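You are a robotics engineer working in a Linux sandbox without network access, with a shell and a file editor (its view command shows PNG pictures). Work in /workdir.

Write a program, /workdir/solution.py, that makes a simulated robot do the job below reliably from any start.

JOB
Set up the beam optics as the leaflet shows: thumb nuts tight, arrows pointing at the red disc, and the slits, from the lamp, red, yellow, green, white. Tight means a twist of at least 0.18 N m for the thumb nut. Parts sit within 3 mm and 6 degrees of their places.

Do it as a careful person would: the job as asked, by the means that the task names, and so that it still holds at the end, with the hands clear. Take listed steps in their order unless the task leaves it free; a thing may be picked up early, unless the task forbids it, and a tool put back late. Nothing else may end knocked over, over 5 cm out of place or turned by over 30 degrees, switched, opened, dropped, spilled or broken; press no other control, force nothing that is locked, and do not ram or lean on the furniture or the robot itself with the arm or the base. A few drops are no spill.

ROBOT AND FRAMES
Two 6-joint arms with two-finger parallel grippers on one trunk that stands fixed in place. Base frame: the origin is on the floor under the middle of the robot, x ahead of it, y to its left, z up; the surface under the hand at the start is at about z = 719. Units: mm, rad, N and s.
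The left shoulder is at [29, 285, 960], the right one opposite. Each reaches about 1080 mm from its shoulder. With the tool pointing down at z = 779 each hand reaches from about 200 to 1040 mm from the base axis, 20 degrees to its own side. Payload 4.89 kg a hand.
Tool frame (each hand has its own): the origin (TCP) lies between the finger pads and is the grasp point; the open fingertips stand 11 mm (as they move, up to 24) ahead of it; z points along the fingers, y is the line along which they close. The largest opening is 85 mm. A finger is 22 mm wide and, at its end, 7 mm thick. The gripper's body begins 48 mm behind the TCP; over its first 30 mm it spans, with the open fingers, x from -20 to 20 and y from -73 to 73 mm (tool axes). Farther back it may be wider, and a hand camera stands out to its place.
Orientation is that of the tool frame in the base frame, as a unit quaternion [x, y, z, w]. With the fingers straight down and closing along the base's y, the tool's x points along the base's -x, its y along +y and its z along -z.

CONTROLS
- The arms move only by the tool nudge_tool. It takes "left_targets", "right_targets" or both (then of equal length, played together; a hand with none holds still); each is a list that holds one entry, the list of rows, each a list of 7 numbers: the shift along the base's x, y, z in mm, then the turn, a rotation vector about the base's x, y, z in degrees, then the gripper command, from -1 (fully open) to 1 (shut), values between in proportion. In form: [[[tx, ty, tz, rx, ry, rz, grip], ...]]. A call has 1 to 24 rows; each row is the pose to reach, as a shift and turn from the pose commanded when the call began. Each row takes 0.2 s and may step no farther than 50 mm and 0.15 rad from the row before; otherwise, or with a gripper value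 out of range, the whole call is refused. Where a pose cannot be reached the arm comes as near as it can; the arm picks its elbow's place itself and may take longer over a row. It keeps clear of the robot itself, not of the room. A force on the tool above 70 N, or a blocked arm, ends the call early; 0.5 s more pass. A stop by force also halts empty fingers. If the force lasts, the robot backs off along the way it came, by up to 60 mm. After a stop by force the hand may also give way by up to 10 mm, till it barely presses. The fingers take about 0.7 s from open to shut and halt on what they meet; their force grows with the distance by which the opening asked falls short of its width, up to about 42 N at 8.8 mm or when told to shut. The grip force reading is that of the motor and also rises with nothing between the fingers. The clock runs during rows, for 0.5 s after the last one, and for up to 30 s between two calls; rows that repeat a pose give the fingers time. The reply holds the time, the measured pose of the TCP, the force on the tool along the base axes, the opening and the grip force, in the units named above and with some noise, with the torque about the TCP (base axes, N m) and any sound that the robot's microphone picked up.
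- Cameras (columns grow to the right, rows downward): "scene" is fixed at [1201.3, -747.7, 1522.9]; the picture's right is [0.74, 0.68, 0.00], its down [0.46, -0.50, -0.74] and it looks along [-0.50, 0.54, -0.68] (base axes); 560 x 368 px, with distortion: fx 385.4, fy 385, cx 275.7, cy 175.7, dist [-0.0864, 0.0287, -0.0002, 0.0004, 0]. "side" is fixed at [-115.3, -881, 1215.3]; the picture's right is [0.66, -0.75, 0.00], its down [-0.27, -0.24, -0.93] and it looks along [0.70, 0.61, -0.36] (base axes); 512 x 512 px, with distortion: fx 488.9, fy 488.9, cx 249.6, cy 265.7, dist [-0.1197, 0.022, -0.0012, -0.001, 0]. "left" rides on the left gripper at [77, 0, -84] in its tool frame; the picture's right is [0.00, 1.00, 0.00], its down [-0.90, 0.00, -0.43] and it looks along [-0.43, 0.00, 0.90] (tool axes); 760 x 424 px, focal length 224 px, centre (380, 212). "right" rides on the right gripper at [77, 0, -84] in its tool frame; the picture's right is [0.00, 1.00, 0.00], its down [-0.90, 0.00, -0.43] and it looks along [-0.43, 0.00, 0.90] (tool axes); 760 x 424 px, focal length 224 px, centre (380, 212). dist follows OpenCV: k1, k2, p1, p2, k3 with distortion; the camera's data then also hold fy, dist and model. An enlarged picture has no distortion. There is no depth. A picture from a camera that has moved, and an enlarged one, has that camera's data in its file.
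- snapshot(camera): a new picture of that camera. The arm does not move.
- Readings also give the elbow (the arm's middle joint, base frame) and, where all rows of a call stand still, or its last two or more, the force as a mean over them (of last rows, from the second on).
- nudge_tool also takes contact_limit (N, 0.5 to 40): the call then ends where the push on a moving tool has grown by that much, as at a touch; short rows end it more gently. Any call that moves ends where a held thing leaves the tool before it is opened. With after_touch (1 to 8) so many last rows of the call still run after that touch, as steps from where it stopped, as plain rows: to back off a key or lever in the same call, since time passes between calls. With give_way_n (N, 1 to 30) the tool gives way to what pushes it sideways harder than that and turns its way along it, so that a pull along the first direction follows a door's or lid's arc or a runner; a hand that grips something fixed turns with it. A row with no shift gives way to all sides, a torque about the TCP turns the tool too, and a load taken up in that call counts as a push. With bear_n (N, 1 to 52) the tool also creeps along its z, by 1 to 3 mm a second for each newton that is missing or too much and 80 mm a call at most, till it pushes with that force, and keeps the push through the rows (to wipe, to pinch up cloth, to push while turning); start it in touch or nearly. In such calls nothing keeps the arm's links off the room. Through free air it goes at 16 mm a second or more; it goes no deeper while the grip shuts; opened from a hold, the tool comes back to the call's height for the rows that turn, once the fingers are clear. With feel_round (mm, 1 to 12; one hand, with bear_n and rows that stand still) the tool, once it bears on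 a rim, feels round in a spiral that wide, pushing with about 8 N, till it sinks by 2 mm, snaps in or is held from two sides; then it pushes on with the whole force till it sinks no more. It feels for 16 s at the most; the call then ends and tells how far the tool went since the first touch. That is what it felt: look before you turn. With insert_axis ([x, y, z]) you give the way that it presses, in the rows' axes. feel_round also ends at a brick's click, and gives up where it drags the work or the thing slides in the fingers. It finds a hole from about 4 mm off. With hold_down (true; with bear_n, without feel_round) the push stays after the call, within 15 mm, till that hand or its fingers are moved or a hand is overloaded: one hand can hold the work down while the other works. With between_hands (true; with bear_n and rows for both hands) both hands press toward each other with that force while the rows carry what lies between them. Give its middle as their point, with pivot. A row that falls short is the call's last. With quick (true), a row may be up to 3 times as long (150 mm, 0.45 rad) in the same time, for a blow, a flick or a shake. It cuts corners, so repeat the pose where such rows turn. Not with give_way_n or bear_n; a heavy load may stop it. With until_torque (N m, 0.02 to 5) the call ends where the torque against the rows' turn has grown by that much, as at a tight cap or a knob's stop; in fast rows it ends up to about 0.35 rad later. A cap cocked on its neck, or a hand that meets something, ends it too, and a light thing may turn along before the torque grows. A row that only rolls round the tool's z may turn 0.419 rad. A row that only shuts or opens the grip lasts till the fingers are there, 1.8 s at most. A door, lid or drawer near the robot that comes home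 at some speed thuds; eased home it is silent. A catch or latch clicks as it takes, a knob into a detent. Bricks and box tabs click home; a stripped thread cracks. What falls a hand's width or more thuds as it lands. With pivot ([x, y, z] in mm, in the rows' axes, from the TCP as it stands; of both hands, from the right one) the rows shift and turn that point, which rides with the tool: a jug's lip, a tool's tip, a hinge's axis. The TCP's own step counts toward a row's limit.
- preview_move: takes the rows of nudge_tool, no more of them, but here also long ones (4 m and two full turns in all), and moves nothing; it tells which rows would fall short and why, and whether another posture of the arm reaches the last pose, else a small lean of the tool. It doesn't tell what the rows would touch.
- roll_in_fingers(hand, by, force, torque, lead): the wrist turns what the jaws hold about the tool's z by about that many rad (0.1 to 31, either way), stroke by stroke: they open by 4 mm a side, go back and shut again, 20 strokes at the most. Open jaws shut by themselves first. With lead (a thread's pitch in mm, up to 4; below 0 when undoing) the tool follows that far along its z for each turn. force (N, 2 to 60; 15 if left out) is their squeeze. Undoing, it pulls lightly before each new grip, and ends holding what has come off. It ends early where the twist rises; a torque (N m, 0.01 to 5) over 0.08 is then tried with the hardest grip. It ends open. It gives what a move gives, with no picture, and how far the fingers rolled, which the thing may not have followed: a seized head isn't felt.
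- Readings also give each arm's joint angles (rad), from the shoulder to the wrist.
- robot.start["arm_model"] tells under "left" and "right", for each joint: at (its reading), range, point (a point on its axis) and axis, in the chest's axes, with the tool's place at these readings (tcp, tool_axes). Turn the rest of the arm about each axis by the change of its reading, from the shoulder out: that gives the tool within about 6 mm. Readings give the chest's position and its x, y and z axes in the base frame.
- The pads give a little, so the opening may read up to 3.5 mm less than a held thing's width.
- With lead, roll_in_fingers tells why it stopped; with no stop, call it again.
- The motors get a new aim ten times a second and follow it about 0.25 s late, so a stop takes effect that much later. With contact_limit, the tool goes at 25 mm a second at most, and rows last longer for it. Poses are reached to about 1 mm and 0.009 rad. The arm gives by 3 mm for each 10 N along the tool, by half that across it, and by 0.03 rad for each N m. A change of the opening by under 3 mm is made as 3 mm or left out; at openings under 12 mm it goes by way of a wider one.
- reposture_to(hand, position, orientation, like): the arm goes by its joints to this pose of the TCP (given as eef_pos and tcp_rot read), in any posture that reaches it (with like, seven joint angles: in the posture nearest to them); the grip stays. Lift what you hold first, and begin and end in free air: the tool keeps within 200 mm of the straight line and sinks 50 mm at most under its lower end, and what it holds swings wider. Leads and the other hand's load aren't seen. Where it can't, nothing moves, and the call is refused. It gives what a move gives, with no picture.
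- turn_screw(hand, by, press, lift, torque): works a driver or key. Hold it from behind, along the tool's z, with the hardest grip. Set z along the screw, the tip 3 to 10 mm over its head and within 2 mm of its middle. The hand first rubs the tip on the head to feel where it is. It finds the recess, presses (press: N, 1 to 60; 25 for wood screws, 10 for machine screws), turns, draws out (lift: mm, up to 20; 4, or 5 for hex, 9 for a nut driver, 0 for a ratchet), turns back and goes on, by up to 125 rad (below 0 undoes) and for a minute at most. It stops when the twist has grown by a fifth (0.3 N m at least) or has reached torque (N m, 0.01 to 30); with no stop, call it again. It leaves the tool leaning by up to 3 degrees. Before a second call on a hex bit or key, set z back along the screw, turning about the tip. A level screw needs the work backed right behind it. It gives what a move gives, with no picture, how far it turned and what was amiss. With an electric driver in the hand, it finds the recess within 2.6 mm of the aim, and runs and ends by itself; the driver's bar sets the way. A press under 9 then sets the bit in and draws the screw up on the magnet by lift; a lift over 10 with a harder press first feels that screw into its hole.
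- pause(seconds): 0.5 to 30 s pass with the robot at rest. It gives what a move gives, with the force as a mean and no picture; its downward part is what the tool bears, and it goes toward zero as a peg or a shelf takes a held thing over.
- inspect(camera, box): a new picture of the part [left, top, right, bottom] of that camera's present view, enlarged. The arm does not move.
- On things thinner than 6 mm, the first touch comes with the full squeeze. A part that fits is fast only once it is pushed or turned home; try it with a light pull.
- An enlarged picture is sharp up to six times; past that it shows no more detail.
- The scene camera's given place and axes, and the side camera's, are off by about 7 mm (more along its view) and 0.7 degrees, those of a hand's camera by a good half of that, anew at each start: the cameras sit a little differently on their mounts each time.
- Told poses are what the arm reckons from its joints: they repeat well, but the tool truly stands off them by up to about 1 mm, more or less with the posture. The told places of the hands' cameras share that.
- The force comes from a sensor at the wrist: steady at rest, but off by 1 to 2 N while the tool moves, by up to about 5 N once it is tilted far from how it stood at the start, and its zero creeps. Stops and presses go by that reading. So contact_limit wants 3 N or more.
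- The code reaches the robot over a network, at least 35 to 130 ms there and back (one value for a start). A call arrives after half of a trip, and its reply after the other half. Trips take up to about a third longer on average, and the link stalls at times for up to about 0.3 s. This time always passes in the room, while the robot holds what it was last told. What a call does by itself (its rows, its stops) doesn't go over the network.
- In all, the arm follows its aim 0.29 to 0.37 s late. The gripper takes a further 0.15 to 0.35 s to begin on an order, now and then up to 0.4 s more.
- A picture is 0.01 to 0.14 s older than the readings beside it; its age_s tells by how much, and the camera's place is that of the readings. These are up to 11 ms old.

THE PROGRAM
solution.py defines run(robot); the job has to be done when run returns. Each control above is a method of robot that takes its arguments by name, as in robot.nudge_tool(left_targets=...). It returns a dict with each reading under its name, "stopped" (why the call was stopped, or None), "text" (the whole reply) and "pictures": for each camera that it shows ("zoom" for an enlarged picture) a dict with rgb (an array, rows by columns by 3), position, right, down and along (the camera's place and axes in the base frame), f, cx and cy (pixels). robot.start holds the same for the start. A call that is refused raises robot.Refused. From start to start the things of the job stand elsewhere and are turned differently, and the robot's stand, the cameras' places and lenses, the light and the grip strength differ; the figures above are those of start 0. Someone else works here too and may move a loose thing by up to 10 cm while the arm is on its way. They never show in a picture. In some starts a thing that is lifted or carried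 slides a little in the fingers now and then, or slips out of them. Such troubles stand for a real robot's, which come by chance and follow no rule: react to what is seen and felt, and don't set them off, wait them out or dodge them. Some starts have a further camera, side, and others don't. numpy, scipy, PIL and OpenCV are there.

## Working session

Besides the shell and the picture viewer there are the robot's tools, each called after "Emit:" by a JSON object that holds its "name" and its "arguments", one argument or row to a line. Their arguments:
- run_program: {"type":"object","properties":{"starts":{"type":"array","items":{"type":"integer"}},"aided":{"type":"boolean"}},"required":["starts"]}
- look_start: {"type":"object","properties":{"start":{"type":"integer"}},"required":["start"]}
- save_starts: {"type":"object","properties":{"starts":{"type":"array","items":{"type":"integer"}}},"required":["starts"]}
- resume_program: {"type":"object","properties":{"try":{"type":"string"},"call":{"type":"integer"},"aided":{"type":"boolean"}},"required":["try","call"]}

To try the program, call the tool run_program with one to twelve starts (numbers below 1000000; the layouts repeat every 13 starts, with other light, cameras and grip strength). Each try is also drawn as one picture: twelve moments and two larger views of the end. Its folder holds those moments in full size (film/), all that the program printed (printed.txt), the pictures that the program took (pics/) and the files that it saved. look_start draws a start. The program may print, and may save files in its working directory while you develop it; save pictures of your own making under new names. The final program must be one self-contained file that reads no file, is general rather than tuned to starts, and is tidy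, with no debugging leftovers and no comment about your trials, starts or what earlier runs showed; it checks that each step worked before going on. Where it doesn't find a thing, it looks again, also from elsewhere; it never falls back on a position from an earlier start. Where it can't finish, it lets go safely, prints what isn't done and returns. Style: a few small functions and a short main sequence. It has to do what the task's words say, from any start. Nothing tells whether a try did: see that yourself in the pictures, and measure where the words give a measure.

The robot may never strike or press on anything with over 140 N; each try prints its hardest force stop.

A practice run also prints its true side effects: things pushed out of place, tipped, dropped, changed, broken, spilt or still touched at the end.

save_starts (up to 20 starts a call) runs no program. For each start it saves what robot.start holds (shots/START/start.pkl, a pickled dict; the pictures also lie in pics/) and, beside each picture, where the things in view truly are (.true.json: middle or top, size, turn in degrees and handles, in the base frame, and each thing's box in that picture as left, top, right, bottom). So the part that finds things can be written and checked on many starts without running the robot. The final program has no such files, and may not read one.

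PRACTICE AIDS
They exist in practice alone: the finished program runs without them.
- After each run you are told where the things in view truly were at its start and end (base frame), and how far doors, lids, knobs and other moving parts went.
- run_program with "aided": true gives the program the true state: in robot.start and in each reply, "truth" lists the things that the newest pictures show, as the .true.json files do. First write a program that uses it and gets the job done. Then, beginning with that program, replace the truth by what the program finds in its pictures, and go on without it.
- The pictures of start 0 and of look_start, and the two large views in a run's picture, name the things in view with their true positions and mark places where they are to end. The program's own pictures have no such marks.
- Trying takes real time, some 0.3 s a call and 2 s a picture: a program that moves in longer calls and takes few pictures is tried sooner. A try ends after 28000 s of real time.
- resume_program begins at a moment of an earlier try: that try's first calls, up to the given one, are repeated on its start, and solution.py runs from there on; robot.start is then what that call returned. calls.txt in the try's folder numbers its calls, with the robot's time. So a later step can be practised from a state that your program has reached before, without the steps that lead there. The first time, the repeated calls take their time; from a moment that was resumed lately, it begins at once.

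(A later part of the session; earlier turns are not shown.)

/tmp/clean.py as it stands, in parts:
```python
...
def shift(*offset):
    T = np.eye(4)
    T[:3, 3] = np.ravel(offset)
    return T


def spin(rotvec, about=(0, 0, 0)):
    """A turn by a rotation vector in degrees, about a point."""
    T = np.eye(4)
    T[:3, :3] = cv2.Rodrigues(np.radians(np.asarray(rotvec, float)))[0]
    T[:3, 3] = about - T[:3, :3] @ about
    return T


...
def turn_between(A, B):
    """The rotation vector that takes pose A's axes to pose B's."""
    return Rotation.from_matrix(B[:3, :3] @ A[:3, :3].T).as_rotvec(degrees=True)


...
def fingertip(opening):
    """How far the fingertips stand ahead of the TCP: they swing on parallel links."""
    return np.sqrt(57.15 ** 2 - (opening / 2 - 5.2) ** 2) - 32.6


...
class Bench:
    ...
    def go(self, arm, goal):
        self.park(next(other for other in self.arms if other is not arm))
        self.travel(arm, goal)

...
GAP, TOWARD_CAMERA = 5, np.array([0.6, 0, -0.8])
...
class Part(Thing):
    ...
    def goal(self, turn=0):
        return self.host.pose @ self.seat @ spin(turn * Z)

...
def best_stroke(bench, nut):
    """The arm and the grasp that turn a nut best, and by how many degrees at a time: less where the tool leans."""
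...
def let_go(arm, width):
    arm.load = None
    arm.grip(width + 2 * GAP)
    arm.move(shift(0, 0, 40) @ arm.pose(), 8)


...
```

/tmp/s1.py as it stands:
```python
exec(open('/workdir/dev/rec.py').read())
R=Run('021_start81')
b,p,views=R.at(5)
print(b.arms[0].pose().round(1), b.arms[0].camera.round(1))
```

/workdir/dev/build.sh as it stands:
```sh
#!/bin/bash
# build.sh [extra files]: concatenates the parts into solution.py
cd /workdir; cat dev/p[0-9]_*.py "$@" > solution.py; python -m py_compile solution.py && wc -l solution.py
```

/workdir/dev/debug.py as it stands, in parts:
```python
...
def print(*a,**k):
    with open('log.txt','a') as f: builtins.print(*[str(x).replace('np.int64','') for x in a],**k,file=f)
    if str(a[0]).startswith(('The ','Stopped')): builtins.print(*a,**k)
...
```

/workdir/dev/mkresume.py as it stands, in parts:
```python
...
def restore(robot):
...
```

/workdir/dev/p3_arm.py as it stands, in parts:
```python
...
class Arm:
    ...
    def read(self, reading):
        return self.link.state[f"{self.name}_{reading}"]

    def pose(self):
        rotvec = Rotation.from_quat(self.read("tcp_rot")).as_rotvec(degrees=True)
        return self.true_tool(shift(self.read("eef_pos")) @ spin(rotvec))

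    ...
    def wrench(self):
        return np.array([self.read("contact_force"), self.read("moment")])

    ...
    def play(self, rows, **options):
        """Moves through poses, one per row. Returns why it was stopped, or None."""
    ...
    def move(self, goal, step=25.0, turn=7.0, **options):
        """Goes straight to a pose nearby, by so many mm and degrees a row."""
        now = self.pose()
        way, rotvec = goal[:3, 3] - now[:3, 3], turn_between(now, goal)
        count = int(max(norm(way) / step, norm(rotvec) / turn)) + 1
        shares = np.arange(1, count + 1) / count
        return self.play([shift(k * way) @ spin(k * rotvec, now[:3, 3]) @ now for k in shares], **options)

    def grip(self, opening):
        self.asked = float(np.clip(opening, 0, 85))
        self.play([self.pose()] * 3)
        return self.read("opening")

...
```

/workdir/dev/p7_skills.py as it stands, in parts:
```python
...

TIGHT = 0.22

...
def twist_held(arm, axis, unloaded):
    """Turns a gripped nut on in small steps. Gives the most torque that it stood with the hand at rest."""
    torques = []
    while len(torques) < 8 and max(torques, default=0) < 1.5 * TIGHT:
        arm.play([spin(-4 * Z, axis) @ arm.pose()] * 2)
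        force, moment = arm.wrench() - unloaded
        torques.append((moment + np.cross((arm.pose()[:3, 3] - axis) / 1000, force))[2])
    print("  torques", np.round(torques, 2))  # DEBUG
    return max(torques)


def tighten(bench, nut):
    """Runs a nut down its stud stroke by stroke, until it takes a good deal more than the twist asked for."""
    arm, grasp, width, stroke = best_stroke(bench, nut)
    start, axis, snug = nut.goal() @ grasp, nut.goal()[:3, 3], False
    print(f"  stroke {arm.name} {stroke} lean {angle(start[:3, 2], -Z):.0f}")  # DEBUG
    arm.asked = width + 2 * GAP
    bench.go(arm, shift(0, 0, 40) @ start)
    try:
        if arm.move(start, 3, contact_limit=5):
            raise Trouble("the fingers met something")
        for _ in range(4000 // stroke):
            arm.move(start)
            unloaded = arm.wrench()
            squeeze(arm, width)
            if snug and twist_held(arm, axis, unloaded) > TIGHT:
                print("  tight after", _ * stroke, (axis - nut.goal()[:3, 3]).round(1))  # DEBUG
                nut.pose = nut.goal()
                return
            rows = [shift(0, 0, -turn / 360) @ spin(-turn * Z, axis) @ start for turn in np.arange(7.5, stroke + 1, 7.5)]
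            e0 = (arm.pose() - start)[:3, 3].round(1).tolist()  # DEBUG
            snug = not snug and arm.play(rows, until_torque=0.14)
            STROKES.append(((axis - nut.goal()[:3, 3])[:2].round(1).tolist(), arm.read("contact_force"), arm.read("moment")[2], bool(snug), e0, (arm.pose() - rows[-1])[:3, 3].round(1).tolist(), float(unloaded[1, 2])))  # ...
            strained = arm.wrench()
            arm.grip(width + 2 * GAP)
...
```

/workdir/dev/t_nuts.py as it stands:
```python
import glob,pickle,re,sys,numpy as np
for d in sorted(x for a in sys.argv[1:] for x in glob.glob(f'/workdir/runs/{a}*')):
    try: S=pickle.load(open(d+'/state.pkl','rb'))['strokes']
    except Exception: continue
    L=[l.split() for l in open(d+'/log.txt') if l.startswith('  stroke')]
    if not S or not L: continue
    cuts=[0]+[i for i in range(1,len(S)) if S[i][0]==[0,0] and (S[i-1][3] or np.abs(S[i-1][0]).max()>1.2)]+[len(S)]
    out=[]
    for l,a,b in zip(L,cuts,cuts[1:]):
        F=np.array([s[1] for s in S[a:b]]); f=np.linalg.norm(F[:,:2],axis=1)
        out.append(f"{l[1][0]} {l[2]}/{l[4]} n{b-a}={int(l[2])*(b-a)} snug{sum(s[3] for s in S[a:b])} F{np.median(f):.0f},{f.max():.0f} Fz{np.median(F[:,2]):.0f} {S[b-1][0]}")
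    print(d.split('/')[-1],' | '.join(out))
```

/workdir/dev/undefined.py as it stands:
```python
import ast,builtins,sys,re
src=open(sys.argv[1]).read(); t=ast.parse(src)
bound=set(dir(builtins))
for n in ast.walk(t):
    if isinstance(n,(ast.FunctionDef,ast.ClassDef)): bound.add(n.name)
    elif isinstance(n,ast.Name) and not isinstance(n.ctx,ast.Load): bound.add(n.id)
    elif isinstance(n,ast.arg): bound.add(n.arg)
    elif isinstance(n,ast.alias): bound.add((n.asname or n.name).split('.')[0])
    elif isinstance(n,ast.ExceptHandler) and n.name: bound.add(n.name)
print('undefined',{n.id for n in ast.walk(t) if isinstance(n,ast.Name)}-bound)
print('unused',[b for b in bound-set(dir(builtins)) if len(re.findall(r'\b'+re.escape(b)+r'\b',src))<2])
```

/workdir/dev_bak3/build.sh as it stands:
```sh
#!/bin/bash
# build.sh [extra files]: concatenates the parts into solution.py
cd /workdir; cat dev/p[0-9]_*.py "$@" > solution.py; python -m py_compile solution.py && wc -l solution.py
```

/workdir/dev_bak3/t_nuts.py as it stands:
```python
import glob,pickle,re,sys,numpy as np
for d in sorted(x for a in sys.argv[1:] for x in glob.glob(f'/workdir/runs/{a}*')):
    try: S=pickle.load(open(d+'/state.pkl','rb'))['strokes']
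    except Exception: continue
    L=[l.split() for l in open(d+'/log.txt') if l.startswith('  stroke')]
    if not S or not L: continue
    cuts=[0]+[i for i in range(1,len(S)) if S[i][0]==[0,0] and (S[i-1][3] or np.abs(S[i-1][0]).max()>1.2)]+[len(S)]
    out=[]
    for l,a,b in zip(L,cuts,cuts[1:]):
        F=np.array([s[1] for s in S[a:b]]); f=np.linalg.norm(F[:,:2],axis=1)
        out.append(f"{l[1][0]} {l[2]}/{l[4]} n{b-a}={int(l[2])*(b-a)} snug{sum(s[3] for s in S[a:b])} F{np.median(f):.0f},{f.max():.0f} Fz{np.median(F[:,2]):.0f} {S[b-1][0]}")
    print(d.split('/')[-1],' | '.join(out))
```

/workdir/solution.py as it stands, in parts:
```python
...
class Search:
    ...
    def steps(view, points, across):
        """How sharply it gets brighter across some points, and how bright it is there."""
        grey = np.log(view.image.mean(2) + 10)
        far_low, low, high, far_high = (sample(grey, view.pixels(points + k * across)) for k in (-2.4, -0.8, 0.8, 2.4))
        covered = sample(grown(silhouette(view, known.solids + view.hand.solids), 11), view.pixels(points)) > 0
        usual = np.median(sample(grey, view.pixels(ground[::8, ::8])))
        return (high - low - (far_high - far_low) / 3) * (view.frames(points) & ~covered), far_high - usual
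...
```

```bash
cd /workdir; ls runs | tail -70 | tr '\n' ' '; sed -n 300,330p runs/027_start98/calls.txt | cut -c1-250
```

```text
007_start9 008_start12 008_start13 009_start14 009_start15 009_start16 009_start18 009_start20 009_start21 009_start22 009_start23 009_start24 010_start0 011_start0 012_start0 013_start0 014_start0 015_start0 016_start44 016_start45 016_start46 016_start50 017_start44 017_start45 017_start46 017_start50 018_start53 018_start54 018_start55 018_start56 018_start59 018_start60 018_start61 018_start62 018_start64 019_start55 019_start57 019_start58 019_start59 019_start61 019_start62 019_start63 019_start65 020_start66 020_start67 020_start69 020_start70 020_start71 020_start73 020_start74 020_start77 021_start78 021_start79 021_start80 021_start81 021_start82 021_start83 021_start84 023_start83 024_start83 025_start83 026_start85 026_start86 026_start87 026_start88 026_start89 026_start90 026_start93 027_start98 027_start99 300 650.2 s nudge_tool
301 651.1 s nudge_tool
302 652.7 s nudge_tool
303 653.8 s nudge_tool
304 655.5 s nudge_tool
305 656.7 s nudge_tool
306 657.5 s nudge_tool
307 659.2 s nudge_tool
308 660.2 s nudge_tool
309 661.3 s nudge_tool
310 662.3 s nudge_tool
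311 663.4 s nudge_tool
312 664.4 s nudge_tool
313 665.5 s nudge_tool
314 666.5 s nudge_tool
315 667.6 s nudge_tool
316 669.2 s nudge_tool
317 671.0 s nudge_tool
318 675.5 s nudge_tool
319 675.6 s inspect
320 678.9 s nudge_tool
321 679.0 s inspect
322 682.7 s nudge_tool
323 682.8 s inspect
324 689.2 s nudge_tool
325 689.3 s inspect
326 692.9 s nudge_tool
327 692.9 s inspect
328 695.5 s nudge_tool
329 695.5 s inspect
330 715.7 s nudge_tool
```

```bash
cd /workdir; cat dev/mkresume.py; sed -n 18,52p runs/027_start98/log.txt | cut -c1-200; cat /tmp/x1.py
```

```text
"""mkresume.py tag d : writes /tmp/resume.py, which restores the bench at that examine record"""
import sys,pickle,glob,base64,zlib,numpy as np
d=f'/workdir/runs/{sys.argv[1]}'; st=pickle.load(open(d+'/state.pkl','rb')); recs,calls=pickle.load(open(d+'/records.pkl','rb'))
r=[x for x in recs if x['d']==int(sys.argv[2]) and x['kind']=='examine'][0]
s0=pickle.load(open(f"/workdir/shots/{int(sys.argv[1].split('start')[1])%13}/start.pkl",'rb'))
pics={k:{**v,'rgb':np.full_like(v['rgb'],128)} for k,v in s0['pictures'].items() if k in('left','right')}
s0={**s0,'pictures':pics}; s0.pop('truth',None); st.pop('strokes')
blob=base64.b64encode(zlib.compress(pickle.dumps((s0,st,r['poses'],r['fitted'],r['part'])))).decode()
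open('/tmp/resume.py','w').write(f'''
import base64,zlib
def restore(robot):
    s0,st,poses,fitted,name=pickle.loads(zlib.decompress(base64.b64decode("{blob}")))
    now=robot.start; robot.start=s0; b=Bench(robot); b.link.state.update(now); b.link("pause",seconds=.5); BENCH[:]=[b]
    b.scale,b.level=st['scale'],st['level']; b.rail=Thing('rail',rail_shape().moved(scale=b.scale),'dark',2); parts={{p.name:p for p in kit(b.rail,b.scale)}}
    b.things=[b.rail,Thing('leaflet',leaflet_shape().moved(scale=b.scale),'printed'),Thing('spare card',card_shape(1).moved(scale=b.scale),'purple',2),*parts.values()]
    for a,m,w in zip(b.arms,st['mounts'],st['white']): a.mount,a.white,a.asked=m,w,a.read('opening')
    for a,q in zip(b.arms,st.get('bends',(0,0))): a.bend=q
    for t in b.things: t.pose=poses[t.name]
    b.fitted=[parts[n] for n in fitted]
    return b,parts[name]
''')
print('call',r['call'],calls[r['call']-1][:2],r['part'])
  down [-0.2 -0.3  1.2]
  examine 0.91 d9 [854. -50. 757.] tilt 0
  seated? [ 0.1 -0.   0.4] 0.0 [2381, 3076, [0.3, 0.0, 0.4], -0.1]
thumb nut of the blue housing 328.9 187
  examine 0.93 d10 [624. 208. 736.] tilt 1
  take left cost 50 w 24 lean 1/0 like 0.85 [-0.1  0.   0. ]
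  in hand 0.73 [0.4 0.8 0.2] [ 0.1  0.5 -0. ] host [477, 513, [0.2, 0.1, 0.0], -0.1]
  in hand 0.75 [-0.3 -0.1 -0.3] [ 0.  0. -0.] host [405, 427, [-0.1, -0.2, 0.0], 0.0]
  down [-0.4 -0.   6.5]
  examine 0.90 d13 [830. 131. 760.] tilt 0
  seated? [-0.2  0.1  6.3] 0.3 [2000, 2160, [0.3, 0.1, 0.3], 0.3]
  stroke left 180 lean 0
  torques [0.16 0.19 0.14 0.2  0.13 0.09 0.08 0.09]
  torques [0.14 0.15 0.19 0.19 0.13 0.12 0.06 0.1 ]
  torques [0.15 0.13 0.21 0.18 0.1  0.11 0.08 0.08]
  torques [0.11 0.1  0.17 0.22 0.19 0.08 0.09 0.07]
  tight after 3600 [-0.5 -0.5  0. ]
  examine 0.89 d14 [830. 131. 754.] tilt 1
  seated? [-0.   0.2 -0. ] 0.7 [1889, 2009, [-0.4, -0.1, 0.0], -0.1]
thumb nut of the orange housing 682.7 212
  examine 0.86 d15 [633. -21. 727.] tilt 91
  take right cost 115 w 24 lean 46/45 like 0.81 [-1.3  0.4  0. ]
  in hand 0.66 [0.1 0.1 0.2] [ 0.  -0.2 -0. ] host [343, 385, [-0.6, 0.1, 0.1], -0.0]
  in hand 0.73 [ 0.   0.  -0.3] [ 0.  -0.3  0. ] host [392, 442, [0.2, -0.2, 0.2], 0.0]
  in hand 0.73 [0. 0. 0.] [ 0.  -0.1  0. ] host [384, 435, [-0.5, 0.1, -0.1], -0.1]
  down [ 0.3 -0.3  6.6]
  examine 0.87 d19 [847.  -2. 760.] tilt 1
  seated? [0.1 0.2 6.1] 1.0 [1715, 1901, [0.4, -0.0, -0.2], 0.1]
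  stroke right 180 lean 0
  torques [0.15 0.08 0.12 0.15 0.21 0.24 0.13 0.13]
  tight after 2520 [-0.2 -0.4  0. ]
  examine 0.88 d20 [847.  -3. 754.] tilt 1
  seated? [-0.3  0.2  0.1] 1.3 [2431, 2807, [-0.1, -0.2, 0.2], -0.1]
collimator of the blue housing 983.8 239
  examine 0.95 d21 [562. 444. 738.] tilt 0
def _run(robot):
    b,nut=restore(robot)
    install(b,nut)
    for s in STROKES: print(' ',s)
```

```bash
cd /workdir; python dev/mkresume.py 027_start98 14; cat > /tmp/x1.py <<'E'
def _run(robot):
    b,nut=restore(robot)
    arm, grasp, width, stroke = best_stroke(b, nut)
    start, axis = nut.goal() @ grasp, nut.goal()[:3, 3]
    start=shift(-.5,-.5,0)@start; axis=axis+(-.5,-.5,0)
    print('grasp',grasp[:3,3],fingertip(width),width,b.scale)
    arm.asked = width + 2 * GAP
    b.go(arm, shift(0, 0, 40) @ start)
    r=b.link('snapshot',camera=arm.name); print([t for t in r.get('truth',[]) if 'nut' in str(t)])
    arm.move(start, 3, contact_limit=5)
    for asked in (width-10,0,width-10,0):
        arm.move(start); un=arm.wrench(); arm.grip(asked); tq=[]
        for k in range(14):
            arm.play([spin(-2.5 * Z, axis) @ arm.pose()]); tq.append((arm.wrench()-un)[1,2])
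        print('asked',asked,arm.read('opening'),arm.read('grip_force'),np.round(tq,2))
        arm.grip(width+2*GAP)
    for asked in (width-10,0):
      for lim in (.2,.25,.3,.4):
        arm.move(start); un=arm.wrench(); arm.grip(asked)
        s=arm.play([spin(-k*2.5*Z,axis)@start for k in range(1,24)],until_torque=lim)
        print('until',asked,lim,s,turn_between(start,arm.pose()).round(1),(arm.wrench()-un)[1,2].round(2))
        arm.grip(width+2*GAP)
    for tq in (.2,.25,.35):
        arm.move(start)
        r=b.link('roll_in_fingers',hand=arm.name,by=2,force=60,torque=tq,lead=1.0); print(r['text'][-500:])
        arm.grip(width+2*GAP)
    arm.move(start); un=arm.wrench(); arm.grip(0); tq=[]
    for k in range(20):
        arm.play([spin(2.5 * Z, axis) @ arm.pose()]); tq.append((arm.wrench()-un)[1,2])
    print('undo',np.round(tq,2))
    let_go(arm,width)
E
dev/build.sh dev/debug.py /tmp/resume.py /tmp/x1.py
```

```text
call 323 ('inspect', None) thumb nut of the blue housing
1646 solution.py
```

Emit:
{"name": "resume_program", "arguments": {
  "try": "027_start98",
  "call": 323,
  "aided": true
}}

```text
start 98: the program ran to its end; ended at 936 s after 137 calls; force stops 0; side effects: none; picture: runs/028_start98/film.png
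truly, at the start (base frame, mm): optics rail middle [839.0, 64.0, 737.0], turned -82.0 degrees; blue slit housing middle [476.0, 316.0, 745.0], turned 51.0 degrees; collimator block middle [561.0, 444.0, 738.0], turned 46.0 degrees; orange slit housing middle [955.0, -434.0, 737.0], turned -82.0 degrees; collimator block middle [761.0, 35.0, 738.0], turned -96.0 degrees; green slit card middle [538.0, -235.0, 721.0], turned 119.0 degrees; red slit card middle [699.0, -510.0, 721.0], turned 3.0 degrees; white slit card middle [755.0, -44.0, 721.0], turned -17.0 degrees; yellow slit card middle [989.0, -177.0, 721.0], turned -116.0 degrees; setting lamp middle [718.0, 560.0, 744.0], turned 32.0 degrees; light sensor middle [641.0, -265.0, 755.0], turned 24.0 degrees; sample table middle [759.0, -345.0, 728.0], turned -43.0 degrees; test disc middle [867.0, 470.0, 726.0], turned 67.0 degrees; thumb nut middle [624.0, 207.0, 736.0], turned 9.0 degrees; thumb nut middle [633.0, -21.0, 727.0], turned 4.0 degrees; parts board middle [822.0, 398.0, 720.0], turned -79.0 degrees
truly, at the end (base frame, mm): optics rail middle [839.0, 64.0, 737.0], turned -82.0 degrees; blue slit housing middle [824.0, 178.0, 757.0], turned -82.0 degrees; collimator block middle [561.0, 444.0, 738.0], turned 46.0 degrees; orange slit housing middle [854.0, -51.0, 757.0], turned 97.0 degrees; collimator block middle [761.0, 35.0, 738.0], turned -96.0 degrees; green slit card middle [538.0, -235.0, 721.0], turned 119.0 degrees; red slit card middle [699.0, -510.0, 721.0], turned 3.0 degrees; white slit card middle [755.0, -44.0, 721.0], turned -17.0 degrees; yellow slit card middle [989.0, -177.0, 721.0], turned -116.0 degrees; setting lamp middle [718.0, 560.0, 744.0], turned 32.0 degrees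; light sensor middle [641.0, -265.0, 755.0], turned 24.0 degrees; sample table middle [759.0, -345.0, 728.0], turned -43.0 degrees; test disc middle [867.0, 470.0, 726.0], turned 67.0 degrees; thumb nut middle [830.0, 130.0, 754.0], turned 55.0 degrees; thumb nut middle [633.0, -21.0, 727.0], turned 4.0 degrees; leaflet middle [994.0, 90.0, 844.0], turned -86.0 degrees
```

```bash
cd /workdir; cat runs/028_start98/log.txt | cut -c1-700
```

```text
grasp [ 0.   -0.   26.66] 24.155254689061778 23.81097538283188 0.9321119491251623
[{'name': 'thumb nut', 'centre': [830.0, 130.0, 754.0], 'size': [24.0, 24.0, 21.0], 'yaw': 59.0, 'tilt': 0, 'foot_top_z': [744.0, 764.0]}, {'name': 'thumb nut', 'centre': [633.0, -21.0, 727.0], 'size': [24.0, 24.0, 21.0], 'yaw': 4.0, 'tilt': 90, 'foot_top_z': [713.0, 741.0]}]
asked 13.81097538283188 23.7 23.7 [0.13 0.11 0.07 0.15 0.18 0.21 0.23 0.16 0.17 0.16 0.1  0.1  0.08 0.11]
asked 0 23.7 27.1 [0.17 0.17 0.16 0.15 0.11 0.24 0.23 0.22 0.21 0.18 0.13 0.1  0.09 0.12]
asked 13.81097538283188 24.1 25.3 [0.13 0.1  0.08 0.1  0.15 0.19 0.21 0.24 0.15 0.1  0.11 0.08 0.04 0.1 ]
asked 0 24.1 27.0 [0.14 0.13 0.14 0.07 0.14 0.24 0.24 0.27 0.21 0.17 0.15 0.   0.08 0.12]
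until 13.81097538283188 0.2 stopped in row 7 (left hand): the torque grew by the amount asked; the commanded pose is now the measured one [  0.2  -0.1 -16. ] -0.11
until 13.81097538283188 0.25 stopped in row 8 (left hand): the torque grew by the amount asked; the commanded pose is now the measured one [ -0.2   0.2 -18.8] -0.1
until 13.81097538283188 0.3 None [  0.1  -0.1 -57. ] 0.13
until 13.81097538283188 0.4 None [ -0.   -0.  -57.5] 0.08
until 0 0.2 stopped in row 2 (left hand): the torque grew by the amount asked; the commanded pose is now the measured one [-0.1  0.1 -1.3] -0.13
until 0 0.25 stopped in row 9 (left hand): the torque grew by the amount asked; the commanded pose is now the measured one [ -0.1   0.1 -19.2] -0.12
until 0 0.3 None [  0.3  -0.2 -57.4] 0.11
until 0 0.4 None [ -0.3   0.3 -57.4] 0.12
9.5, 1059.6]
right_tcp_rot: [0.0, 1.0, 0.0, -0.001]
right_contact_force: [0.7, 0.1, 0.4]
right_mean force: [0.33, 0.09, 0.52]
right_moment: [0.01, 0.09, -0.01]
right_opening: 50.8
right_grip_force: 0.1
right_joint angles: [-0.82, -0.239, 0.0, 1.993, 1.752, 1.573, -0.82]
right_elbow: [-4.2, -340.9, 1373.2]
chest position: [-0.1, -0.1, 959.8]
chest axes: [[1.0, 0.0, 0.0], [0.0, 1.0, 0.0], [0.0, 0.0, 1.0]]
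fingers rolled: 0.017
strokes: 2
stopped: the twist at the wrist rose to the torque asked for

left_elbow: [413.0, 343.0, 1185.1]
right_eef_pos: [420.2, -609.5, 1059.6]
right_tcp_rot: [0.0, 1.0, 0.0, -0.001]
right_contact_force: [0.4, 0.1, 0.5]
right_mean force: [0.36, 0.1, 0.6]
right_moment: [-0.01, 0.04, -0.01]
right_opening: 50.8
right_grip_force: 0.0
right_joint angles: [-0.82, -0.239, 0.0, 1.993, 1.752, 1.573, -0.82]
right_elbow: [-4.2, -340.9, 1373.2]
chest position: [-0.1, -0.1, 959.8]
chest axes: [[1.0, 0.0, 0.0], [0.0, 1.0, 0.0], [0.0, 0.0, 1.0]]
fingers rolled: 2.007
strokes: 3
eft_elbow: [412.0, 343.0, 1186.1]
right_eef_pos: [420.2, -609.5, 1059.6]
right_tcp_rot: [0.0, 1.0, 0.0, -0.001]
right_contact_force: [0.5, 0.2, 0.6]
right_mean force: [0.38, 0.16, 0.64]
right_moment: [-0.01, 0.05, -0.01]
right_opening: 50.8
right_grip_force: 0.1
right_joint angles: [-0.82, -0.239, 0.0, 1.993, 1.752, 1.573, -0.82]
right_elbow: [-4.2, -340.9, 1373.2]
chest position: [-0.1, -0.1, 959.8]
chest axes: [[1.0, 0.0, 0.0], [0.0, 1.0, 0.0], [0.0, 0.0, 1.0]]
fingers rolled: 2.007
strokes: 2
undo [-0.14 -0.21 -0.26 -0.26 -0.19 -0.17 -0.15 -0.1  -0.07 -0.03 -0.12 -0.11 -0.23 -0.21 -0.18 -0.14 -0.14 -0.16 -0.15 -0.17]
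  real 328 cpu 8
```

```bash
cd /workdir; cat dev/ed.py; python - <<'E'
p='dev/p7_skills.py'; s=open(p).read()
def sub(a,b):
    global s
    assert s.count(a)==1,a
    s=s.replace(a,b)
sub("TIGHT = 0.22","TIGHT = 0.18")
sub('''    """Turns a gripped nut on in small steps. Gives the most torque that it stood with the hand at rest."""
    torques = []
    while len(torques) < 8 and max(torques, default=0) < 1.5 * TIGHT:
        arm.play([spin(-4 * Z, axis) @ arm.pose()] * 2)
''','''    """Turns a nut on in small steps with the hardest grip. Gives the most torque that it stood with the hand at rest."""
    torques = []
    arm.grip(0)
    while len(torques) < 14 and max(torques, default=0) < 1.8 * TIGHT:
        arm.play([spin(-2.5 * Z, axis) @ arm.pose()])
''')
sub('''    """Runs a nut down its stud stroke by stroke, until it takes a good deal more than the twist asked for."""''',
'''    """Runs a nut down its stud stroke by stroke, until it stands more than the twist asked for: by far, or often."""''')
sub('''    start, axis, snug = nut.goal() @ grasp, nut.goal()[:3, 3], False
''','''    start, axis, snug, surplus = nut.goal() @ grasp, nut.goal()[:3, 3], False, 0
''')
sub('''            if snug and twist_held(arm, axis, unloaded) > TIGHT:
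''','''            if snug:
                surplus += max(twist_held(arm, axis, unloaded) - TIGHT, 0)
            if surplus > 0.07:
''')
open(p,'w').write(s)
E
dev/build.sh dev/debug.py; python dev/undefined.py solution.py; python /tmp/s1.py >/dev/null && echo ok
```

```text
def sub(f,a,b,n=1):
    f='/workdir/dev/'+f; s=open(f).read(); assert s.count(a)>=1,(f,a); assert n!=1 or s.count(a)==1,(f,a,s.count(a)); open(f,'w').write(s.replace(a,b))
def between(f,a,b,new):
    f='/workdir/dev/'+f; s=open(f).read(); i=s.index(a); j=s.index(b,i) if b else len(s); open(f,'w').write(s[:i]+new+s[j:])
1606 solution.py
undefined set()
unused ['__call__', '__add__']
ok
```

Emit:
{"name": "run_program", "arguments": {
  "starts": [100,101,102,103,106,109,110]
}}

```text
start 100: the program ran to its end; ended at 1807 s after 787 calls; force stops 0; side effects: none; picture: runs/029_start100/film.png
truly, at the start (base frame, mm): optics rail middle [865.0, 136.0, 743.0], turned -88.0 degrees; blue slit housing middle [609.0, 379.0, 753.0], turned -42.0 degrees; collimator block middle [732.0, 232.0, 744.0], turned 130.0 degrees; orange slit housing middle [678.0, -259.0, 753.0], turned 110.0 degrees; collimator block middle [677.0, 160.0, 744.0], turned 88.0 degrees; green slit card middle [578.0, -180.0, 726.0], turned 86.0 degrees; red slit card middle [757.0, -462.0, 726.0], turned -167.0 degrees; white slit card middle [601.0, -373.0, 726.0], turned -129.0 degrees; yellow slit card middle [494.0, -200.0, 726.0], turned 22.0 degrees; setting lamp middle [936.0, 598.0, 750.0], turned -153.0 degrees; light sensor middle [791.0, -23.0, 750.0], turned -118.0 degrees; sample table middle [1091.0, -221.0, 732.0], turned -128.0 degrees; test disc middle [1057.0, 408.0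, 726.0], turned -108.0 degrees; thumb nut middle [755.0, 313.0, 731.0], turned 72.0 degrees; thumb nut middle [737.0, 129.0, 731.0], turned -55.0 degrees; parts board middle [611.0, 386.0, 725.0], turned -100.0 degrees
truly, at the end (base frame, mm): optics rail middle [865.0, 136.0, 743.0], turned -88.0 degrees; blue slit housing middle [861.0, 253.0, 763.0], turned -88.0 degrees; collimator block middle [870.0, -31.0, 783.0], turned 92.0 degrees; orange slit housing middle [868.0, 19.0, 763.0], turned 92.0 degrees; collimator block middle [860.0, 302.0, 783.0], turned 92.0 degrees; green slit card middle [869.0, 21.0, 785.0], turned -88.0 degrees; red slit card middle [860.0, 275.0, 785.0], turned 92.0 degrees; white slit card middle [869.0, -3.0, 785.0], turned 92.0 degrees; yellow slit card middle [861.0, 250.0, 785.0], turned 92.0 degrees; setting lamp middle [858.0, 357.0, 771.0], turned -88.0 degrees; light sensor middle [872.0, -86.0, 771.0], turned 92.0 degrees; sample table middle [865.0, 136.0, 753.0], turned -140.0 degrees; test disc middle [865.0, 136.0, 767.0], turned -82.0 degrees; thumb nut middle [863.0, 204.0, 760.0], turned -12.0 degrees; thumb nut middle [867.0, 68.0, 760.0], turned -61.0 degrees; parts board middle [611.0, 386.0, 725.0], turned -100.0 degrees
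The collimator of the orange housing: it slipped out of the fingers.
The beam optics are set up.

start 101: the program ran to its end; ended at 2169 s after 967 calls; force stops 0; side effects: none; picture: runs/029_start101/film.png
truly, at the start (base frame, mm): optics rail middle [886.0, 104.0, 744.0], turned -87.0 degrees; blue slit housing middle [503.0, 286.0, 745.0], turned 110.0 degrees; collimator block middle [853.0, 429.0, 755.0], turned 71.0 degrees; orange slit housing middle [650.0, 110.0, 745.0], turned -142.0 degrees; collimator block middle [696.0, -264.0, 756.0], turned -18.0 degrees; green slit card middle [823.0, -454.0, 726.0], turned -160.0 degrees; red slit card middle [762.0, -321.0, 726.0], turned -79.0 degrees; white slit card middle [524.0, -327.0, 726.0], turned 115.0 degrees; yellow slit card middle [1035.0, -203.0, 726.0], turned -12.0 degrees; setting lamp middle [770.0, 571.0, 752.0], turned -121.0 degrees; light sensor middle [822.0, -128.0, 743.0], turned 165.0 degrees; sample table middle [963.0, -364.0, 733.0], turned 176.0 degrees; test disc middle [1029.0, 443.0, 726.0], turned 130.0 degrees; thumb nut middle [603.0, 484.0, 741.0], turned -43.0 degrees; thumb nut middle [777.0, -115.0, 731.0], turned -79.0 degrees; parts board middle [649.0, 417.0, 725.0], turned -84.0 degrees
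truly, at the end (base frame, mm): optics rail middle [886.0, 104.0, 744.0], turned -87.0 degrees; blue slit housing middle [879.0, 231.0, 766.0], turned -87.0 degrees; collimator block middle [896.0, -77.0, 788.0], turned 92.0 degrees; orange slit housing middle [893.0, -23.0, 766.0], turned 93.0 degrees; collimator block middle [876.0, 284.0, 788.0], turned 93.0 degrees; green slit card middle [893.0, -20.0, 790.0], turned 93.0 degrees; red slit card middle [878.0, 255.0, 790.0], turned -87.0 degrees; white slit card middle [895.0, -47.0, 790.0], turned 93.0 degrees; yellow slit card middle [879.0, 228.0, 790.0], turned 93.0 degrees; setting lamp middle [872.0, 345.0, 776.0], turned -87.0 degrees; light sensor middle [900.0, -138.0, 776.0], turned 93.0 degrees; sample table middle [886.0, 104.0, 756.0], turned -155.0 degrees; test disc middle [886.0, 104.0, 770.0], turned 118.0 degrees; thumb nut middle [890.0, 30.0, 763.0], turned 103.0 degrees; thumb nut middle [882.0, 178.0, 763.0], turned 78.0 degrees; parts board middle [649.0, 417.0, 725.0], turned -84.0 degrees
The red slit card: it slipped out of the fingers.
The yellow slit card: it slipped out of the fingers.
The beam optics are set up.

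start 102: the program ran to its end; ended at 1915 s after 831 calls; force stops 0; side effects: none; picture: runs/029_start102/film.png
truly, at the start (base frame, mm): optics rail middle [888.0, 39.0, 744.0], turned -85.0 degrees; blue slit housing middle [717.0, 21.0, 744.0], turned 102.0 degrees; collimator block middle [775.0, 70.0, 745.0], turned -156.0 degrees; orange slit housing middle [555.0, -161.0, 744.0], turned 73.0 degrees; collimator block middle [795.0, -81.0, 745.0], turned -110.0 degrees; green slit card middle [572.0, -443.0, 726.0], turned -101.0 degrees; red slit card middle [530.0, -309.0, 726.0], turned 180.0 degrees; white slit card middle [1020.0, -352.0, 726.0], turned -102.0 degrees; yellow slit card middle [905.0, -394.0, 726.0], turned -65.0 degrees; setting lamp middle [782.0, 359.0, 752.0], turned 89.0 degrees; light sensor middle [785.0, -266.0, 758.0], turned 66.0 degrees; sample table middle [1048.0, -220.0, 733.0], turned -162.0 degrees; test disc middle [911.0, 398.0, 736.0], turned 4.0 degrees; thumb nut middle [677.0, 239.0, 741.0], turned 66.0 degrees; thumb nut middle [635.0, -1.0, 731.0], turned -106.0 degrees; parts board middle [717.0, -233.0, 725.0], turned -85.0 degrees
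truly, at the end (base frame, mm): optics rail middle [887.0, 39.0, 744.0], turned -85.0 degrees; blue slit housing middle [876.0, 165.0, 766.0], turned -85.0 degrees; collimator block middle [872.0, 219.0, 788.0], turned -85.0 degrees; orange slit housing middle [898.0, -88.0, 766.0], turned 95.0 degrees; collimator block middle [903.0, -141.0, 788.0], turned -85.0 degrees; green slit card middle [898.0, -85.0, 790.0], turned 95.0 degrees; red slit card middle [874.0, 189.0, 790.0], turned 95.0 degrees; white slit card middle [900.0, -112.0, 790.0], turned -85.0 degrees; yellow slit card middle [876.0, 163.0, 790.0], turned 95.0 degrees; setting lamp middle [867.0, 279.0, 775.0], turned -85.0 degrees; light sensor middle [907.0, -202.0, 775.0], turned 95.0 degrees; sample table middle [887.0, 38.0, 755.0], turned -143.0 degrees; test disc middle [886.0, 38.0, 770.0], turned -6.0 degrees; thumb nut middle [893.0, -35.0, 763.0], turned 57.0 degrees; thumb nut middle [881.0, 112.0, 763.0], turned -111.0 degrees
The beam optics are set up.

start 103: the program ran to its end; ended at 1810 s after 765 calls; force stops 0; side effects: none; picture: runs/029_start103/film.png
truly, at the start (base frame, mm): optics rail middle [875.0, 104.0, 738.0], turned -85.0 degrees; blue slit housing middle [594.0, 454.0, 749.0], turned -128.0 degrees; collimator block middle [621.0, 113.0, 740.0], turned -15.0 degrees; orange slit housing middle [698.0, -344.0, 749.0], turned 3.0 degrees; collimator block middle [803.0, -53.0, 740.0], turned -33.0 degrees; green slit card middle [879.0, -342.0, 719.0], turned 10.0 degrees; red slit card middle [975.0, -397.0, 719.0], turned 27.0 degrees; white slit card middle [624.0, -479.0, 719.0], turned -168.0 degrees; yellow slit card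 middle [574.0, -409.0, 719.0], turned 45.0 degrees; setting lamp middle [853.0, 457.0, 757.0], turned 72.0 degrees; light sensor middle [695.0, -207.0, 757.0], turned 166.0 degrees; sample table middle [1083.0, -304.0, 726.0], turned -64.0 degrees; test disc middle [811.0, 564.0, 719.0], turned -80.0 degrees; thumb nut middle [781.0, 170.0, 725.0], turned 103.0 degrees; thumb nut middle [632.0, -5.0, 725.0], turned -45.0 degrees; parts board middle [651.0, 391.0, 718.0], turned -76.0 degrees
truly, at the end (base frame, mm): optics rail middle [875.0, 104.0, 738.0], turned -85.0 degrees; blue slit housing middle [863.0, 237.0, 761.0], turned -84.0 degrees; collimator block middle [893.0, -83.0, 784.0], turned -84.0 degrees; orange slit housing middle [888.0, -27.0, 761.0], turned 95.0 degrees; collimator block middle [857.0, 292.0, 784.0], turned -84.0 degrees; green slit card middle [888.0, -25.0, 786.0], turned -85.0 degrees; red slit card middle [860.0, 262.0, 786.0], turned 95.0 degrees; white slit card middle [890.0, -53.0, 786.0], turned 95.0 degrees; yellow slit card middle [863.0, 234.0, 786.0], turned -84.0 degrees; setting lamp middle [852.0, 356.0, 771.0], turned -85.0 degrees; light sensor middle [899.0, -147.0, 771.0], turned 95.0 degrees; sample table middle [875.0, 104.0, 750.0], turned -36.0 degrees; test disc middle [875.0, 104.0, 765.0], turned -114.0 degrees; thumb nut middle [868.0, 181.0, 758.0], turned -29.0 degrees; thumb nut middle [882.0, 27.0, 758.0], turned -67.0 degrees
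The beam optics are set up.

start 106: the program ran to its end; ended at 1664 s after 706 calls; force stops 0; side effects: none; picture: runs/029_start106/film.png
truly, at the start (base frame, mm): optics rail middle [742.0, -126.0, 735.0], turned -93.0 degrees; blue slit housing middle [664.0, 247.0, 746.0], turned 99.0 degrees; collimator block middle [834.0, 155.0, 737.0], turned 11.0 degrees; orange slit housing middle [596.0, -226.0, 741.0], turned -175.0 degrees; collimator block middle [451.0, -267.0, 737.0], turned -169.0 degrees; green slit card middle [481.0, -644.0, 717.0], turned -117.0 degrees; red slit card middle [487.0, -340.0, 720.0], turned 41.0 degrees; white slit card middle [842.0, -404.0, 717.0], turned -172.0 degrees; yellow slit card middle [489.0, -435.0, 720.0], turned 12.0 degrees; setting lamp middle [772.0, 311.0, 743.0], turned -86.0 degrees; light sensor middle [854.0, -525.0, 743.0], turned 87.0 degrees; sample table middle [932.0, -529.0, 724.0], turned -9.0 degrees; test disc middle [924.0, 294.0, 717.0], turned 45.0 degrees; thumb nut middle [585.0, 53.0, 732.0], turned 25.0 degrees; thumb nut middle [647.0, -349.0, 723.0], turned 177.0 degrees; parts board middle [556.0, -423.0, 716.0], turned -93.0 degrees
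truly, at the end (base frame, mm): optics rail middle [742.0, -126.0, 735.0], turned -93.0 degrees; blue slit housing middle [749.0, 0.0, 757.0], turned -93.0 degrees; collimator block middle [753.0, 53.0, 779.0], turned 87.0 degrees; orange slit housing middle [734.0, -253.0, 757.0], turned 87.0 degrees; collimator block middle [731.0, -307.0, 779.0], turned -93.0 degrees; green slit card middle [734.0, -250.0, 781.0], turned -93.0 degrees; red slit card middle [751.0, 24.0, 781.0], turned 87.0 degrees; white slit card middle [733.0, -277.0, 781.0], turned -94.0 degrees; yellow slit card middle [749.0, -2.0, 781.0], turned 87.0 degrees; setting lamp middle [756.0, 115.0, 767.0], turned -93.0 degrees; light sensor middle [727.0, -368.0, 767.0], turned 86.0 degrees; sample table middle [742.0, -126.0, 747.0], turned 15.0 degrees; test disc middle [742.0, -126.0, 762.0], turned 4.0 degrees; thumb nut middle [737.0, -200.0, 754.0], turned -9.0 degrees; thumb nut middle [746.0, -52.0, 754.0], turned 134.0 degrees; purple slit card middle [650.0, -662.0, 745.0], turned -11.0 degrees
The beam optics are set up.

start 109: the program ran to its end; ended at 1972 s after 883 calls; force stops 0; side effects: none; picture: runs/029_start109/film.png
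truly, at the start (base frame, mm): optics rail middle [907.0, 80.0, 743.0], turned -85.0 degrees; blue slit housing middle [759.0, 537.0, 743.0], turned 167.0 degrees; collimator block middle [978.0, 312.0, 744.0], turned -57.0 degrees; orange slit housing middle [521.0, -208.0, 743.0], turned 66.0 degrees; collimator block middle [668.0, -360.0, 744.0], turned 33.0 degrees; green slit card middle [1016.0, -361.0, 726.0], turned -122.0 degrees; red slit card middle [968.0, -470.0, 726.0], turned 33.0 degrees; white slit card middle [776.0, -363.0, 726.0], turned -146.0 degrees; yellow slit card middle [920.0, -501.0, 726.0], turned 94.0 degrees; setting lamp middle [737.0, 386.0, 755.0], turned -17.0 degrees; light sensor middle [881.0, -235.0, 767.0], turned -137.0 degrees; sample table middle [1109.0, -341.0, 732.0], turned 132.0 degrees; test disc middle [985.0, 452.0, 735.0], turned 174.0 degrees; thumb nut middle [684.0, 227.0, 741.0], turned -176.0 degrees; thumb nut middle [799.0, -102.0, 731.0], turned -168.0 degrees; parts board middle [680.0, 317.0, 725.0], turned -77.0 degrees
truly, at the end (base frame, mm): optics rail middle [907.0, 80.0, 743.0], turned -85.0 degrees; blue slit housing middle [895.0, 201.0, 764.0], turned -85.0 degrees; collimator block middle [891.0, 252.0, 785.0], turned -85.0 degrees; orange slit housing middle [918.0, -42.0, 764.0], turned 95.0 degrees; collimator block middle [922.0, -93.0, 785.0], turned 95.0 degrees; green slit card middle [917.0, -39.0, 787.0], turned 95.0 degrees; red slit card middle [893.0, 224.0, 787.0], turned -85.0 degrees; white slit card middle [920.0, -65.0, 787.0], turned 95.0 degrees; yellow slit card middle [896.0, 198.0, 787.0], turned -85.0 degrees; setting lamp middle [886.0, 310.0, 773.0], turned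 -85.0 degrees; light sensor middle [928.0, -151.0, 773.0], turned 97.0 degrees; sample table middle [906.0, 80.0, 754.0], turned 128.0 degrees; test disc middle [906.0, 80.0, 768.0], turned 160.0 degrees; thumb nut middle [913.0, 9.0, 761.0], turned -138.0 degrees; thumb nut middle [900.0, 150.0, 761.0], turned -88.0 degrees
The beam optics are set up.

start 110: the program ran to its end; ended at 1920 s after 821 calls; force stops 0; side effects: none; picture: runs/029_start110/film.png
truly, at the start (base frame, mm): optics rail middle [912.0, 138.0, 739.0], turned -93.0 degrees; blue slit housing middle [744.0, 585.0, 748.0], turned -88.0 degrees; collimator block middle [778.0, 150.0, 740.0], turned 172.0 degrees; orange slit housing middle [656.0, -145.0, 750.0], turned -178.0 degrees; collimator block middle [833.0, 39.0, 740.0], turned 128.0 degrees; green slit card middle [558.0, -240.0, 722.0], turned 76.0 degrees; red slit card middle [993.0, -402.0, 722.0], turned 110.0 degrees; white slit card middle [685.0, -332.0, 722.0], turned 72.0 degrees; yellow slit card middle [1019.0, -321.0, 722.0], turned -119.0 degrees; setting lamp middle [808.0, 363.0, 746.0], turned -72.0 degrees; light sensor middle [602.0, -342.0, 746.0], turned 101.0 degrees; sample table middle [1018.0, -173.0, 728.0], turned 16.0 degrees; test disc middle [929.0, 469.0, 732.0], turned -176.0 degrees; thumb nut middle [692.0, 315.0, 737.0], turned 116.0 degrees; thumb nut middle [819.0, -134.0, 727.0], turned -24.0 degrees; parts board middle [719.0, -111.0, 721.0], turned -94.0 degrees
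truly, at the end (base frame, mm): optics rail middle [912.0, 138.0, 739.0], turned -93.0 degrees; blue slit housing middle [917.0, 256.0, 759.0], turned -92.0 degrees; collimator block middle [919.0, 306.0, 779.0], turned -93.0 degrees; orange slit housing middle [907.0, 19.0, 759.0], turned 88.0 degrees; collimator block middle [905.0, -30.0, 779.0], turned 88.0 degrees; green slit card middle [907.0, 22.0, 781.0], turned -93.0 degrees; red slit card middle [918.0, 279.0, 781.0], turned 88.0 degrees; white slit card middle [906.0, -3.0, 781.0], turned -92.0 degrees; yellow slit card middle [917.0, 254.0, 781.0], turned 87.0 degrees; setting lamp middle [922.0, 362.0, 768.0], turned -91.0 degrees; light sensor middle [902.0, -87.0, 768.0], turned 87.0 degrees; sample table middle [912.0, 138.0, 749.0], turned 45.0 degrees; test disc middle [911.0, 138.0, 763.0], turned 151.0 degrees; thumb nut middle [915.0, 207.0, 756.0], turned -40.0 degrees; thumb nut middle [909.0, 69.0, 756.0], turned -113.0 degrees
The thumb nut of the blue housing: it was no longer there.
The beam optics are set up.
```

```bash
cd /workdir; rm -rf dev_bak4; cp -r dev dev_bak4; python dev/brief.py 029 | grep -E '^==|!!|sweep|F[0-9-]|inseat|seated|ex |like|touched|nut|S\(' | cut -c1-330; python dev/t_nuts.py 029 | cut -c1-220
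```

```text
== 029_start100
sweep spare card ['0.54 d1 [762 -395 759] tilt 9', '0.55 d1 [760 -397 755] tilt 5']
nut blue 329: L45(0/0) | v7 | ok | T0.34 | ok
nut orange housing 636: L44(1/0) | v7 | ok | T0.25 | ok
collimator orange housing 990: R30(15/15) | lost stopped in row 9  | !! it slipped out of the f | ex 0.07 d26 [855 1 745] tilt 1 | sweep collimator of the orange housing ['0.82 d27 [776 192 731] tilt 91'] | ex 0.92 d27 [776 192 730] tilt 90 | L100(45/45) | v-0 | ok
lamp 1473: L16(0/0) | H0.91S(z-5,0deg) | v-1 | ok
green 1788: ok | !!The beam optics are set  | real 2297 cpu 353
== 029_start101
sweep spare card ['0.63 d1 [774 -395 755] tilt 6']
nut blue 340: L51(14/15) | v16 | F7 | ok | T0.33 | ok
nut orange housing 635: L55(15/15) | v7 | ok | T0.33 | ok
collimator orange housing 1142: L50(15/15) | v17 | inseat 26/38 0 | ok
red 1218: Rs242(1/0) | lost stopped in row 8  | !! it slipped out of the f | ex 0.90 d31 [725 -278 736] tilt 89 | Rs247(1/0) | L135(60/30) | v26 | F-1 | ok
yellow 1392: Rs296(30/30) | lost stopped in row 4  | !! it slipped out of the f | ex 0.90 d40 [1037 -207 726] tilt 90 | Rs333(30/30) | L125(60/30) | v-1 | ok
white 1551: R200(61/30) | v26 | F6 | ok
lamp 1718: L14(0/0) | v8 | F-1 | ok
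sensor 1782: Rs149(0/0) | R77(45/45) | H0.76S(z1,6deg) | v8 | F8 | H0.79S(z0,7deg) | v8 | F-2 | ok
green 2151: ok | !!The beam optics are set  | real 2687 cpu 416
== 029_start102
nut blue 353: L39(1/0) | v7 | ok | T0.38 | ok
nut orange housing 631: R50(14/15) | v7 | ok | T0.33 | ok
collimator blue 1007: L16(0/0) | v26 | F1 | ok
yellow 1276: R152(30/60) | v28 | F1 | ok
sample table 1688: R65(31/30) | v-1 | inseat 169/216 0 | seated? [0.1 -0.9 -2.2] 1.6 [1846, 2245, [0.1, 0.1, 0.1], 0.1]
green 1896: ok | !!The beam optics are set  | real 2384 cpu 339
== 029_start103
nut blue 327: L37(1/0) | v7 | ok | T0.36 | ok
nut orange housing 614: L45(1/0) | v6 | ok | T0.33 | ok
collimator orange housing 962: R20(0/0) | v27 | F0 | ok
green 1788: ok | !!The beam optics are set  | real 2262 cpu 354
== 029_start106
sweep spare card ['0.64 d1 [649 -662 747] tilt 2', '0.61 d1 [649 -662 747] tilt 1', '0.63 d1 [649 -662 746] tilt 2']
nut blue 325: R42(1/0) | v6 | seated? [-0.2 0.4 5.4] 0.8 [1548, 1706, [-0.1, 0.5, 0.2], 0.3] | T0.36 | ok
nut orange housing 577: R39(1/0) | v5 | seated? [-0.1 -0.1 5.2] 0.5 [1940, 2100, [0.1, -0.0, 0.1], -0.3] | T0.38 | ok
green 1648: ok | !!The beam optics are set  | real 2223 cpu 396
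== 029_start109
nut blue 339: L48(1/0) | v8 | ok | T0.27 | ok
nut orange housing 647: L56(14/15) | v7 | ok | T0.03 | T0.31 | ok
green 1496: R206(30/60) | v25 | F12 | ok
sensor 1653: R21(0/0) | v8 | F-2 | ok
sample table 1738: R105(43/45) | v6 | F-2 | ok
green 1952: ok | !!The beam optics are set  | real 2475 cpu 328
== 029_start110
nut blue 349: take left cost 43 w 25 lean 1/0 like 0.00 [-0.3 -0.7 0] | !! it was no longer there. | ex 0.00 d10 [691 316 737] tilt 1 | sweep thumb nut of the blue housing ['0.91 d11 [719 402 738] tilt 1'] | ex 0.89 d11 [719 402 737] tilt 1 | L43(1/0) | v7 | ok | T0.34 | ok
nut orange housing 679: L61(15/15) | v6 | seated? [0.1 0.5 5.7] 1.2 [1676, 1922, [-0.1, 0.1, -0.2], -0.0] | T0.36 | ok
yellow 1265: Rs294(15/15) | L146(60/30) | v26 | F0 | ok
lamp 1570: L15(0/0) | v8 | F-0 | ok
green 1901: ok | !!The beam optics are set  | real 2383 cpu 342
029_start100 l 180/0 n15=2700 snug1 F1,5 Fz0 [0.1, -0.1] | l 180/0 n15=2700 snug1 F1,5 Fz0 [0.1, 0.7]
029_start101 l 180/0 n13=2340 snug1 F4,6 Fz2 [-0.1, 0.6] | l 60/0 n39=2340 snug1 F3,7 Fz2 [-0.4, 0.1]
029_start102 l 180/0 n12=2160 snug1 F1,4 Fz1 [-0.1, -0.1] | r 75/0 n29=2175 snug1 F4,8 Fz0 [0.8, -0.7]
029_start103 l 180/0 n13=2340 snug1 F3,4 Fz0 [0.0, -0.4] | l 180/0 n13=2340 snug1 F1,7 Fz1 [-0.0, -0.0]
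029_start106 r 180/0 n10=1800 snug1 F2,5 Fz0 [-0.1, 0.4] | r 180/0 n10=1800 snug1 F1,4 Fz1 [0.2, -0.2]
029_start109 l 180/0 n14=2520 snug1 F3,5 Fz1 [0.5, 0.2] | l 75/15 n33=2475 snug2 F3,10 Fz1 [0.6, 0.6]
029_start110 l 180/0 n13=2340 snug1 F4,8 Fz2 [-0.1, -0.9] | l 105/0 n22=2310 snug1 F3,5 Fz2 [0.5, -0.1]
```

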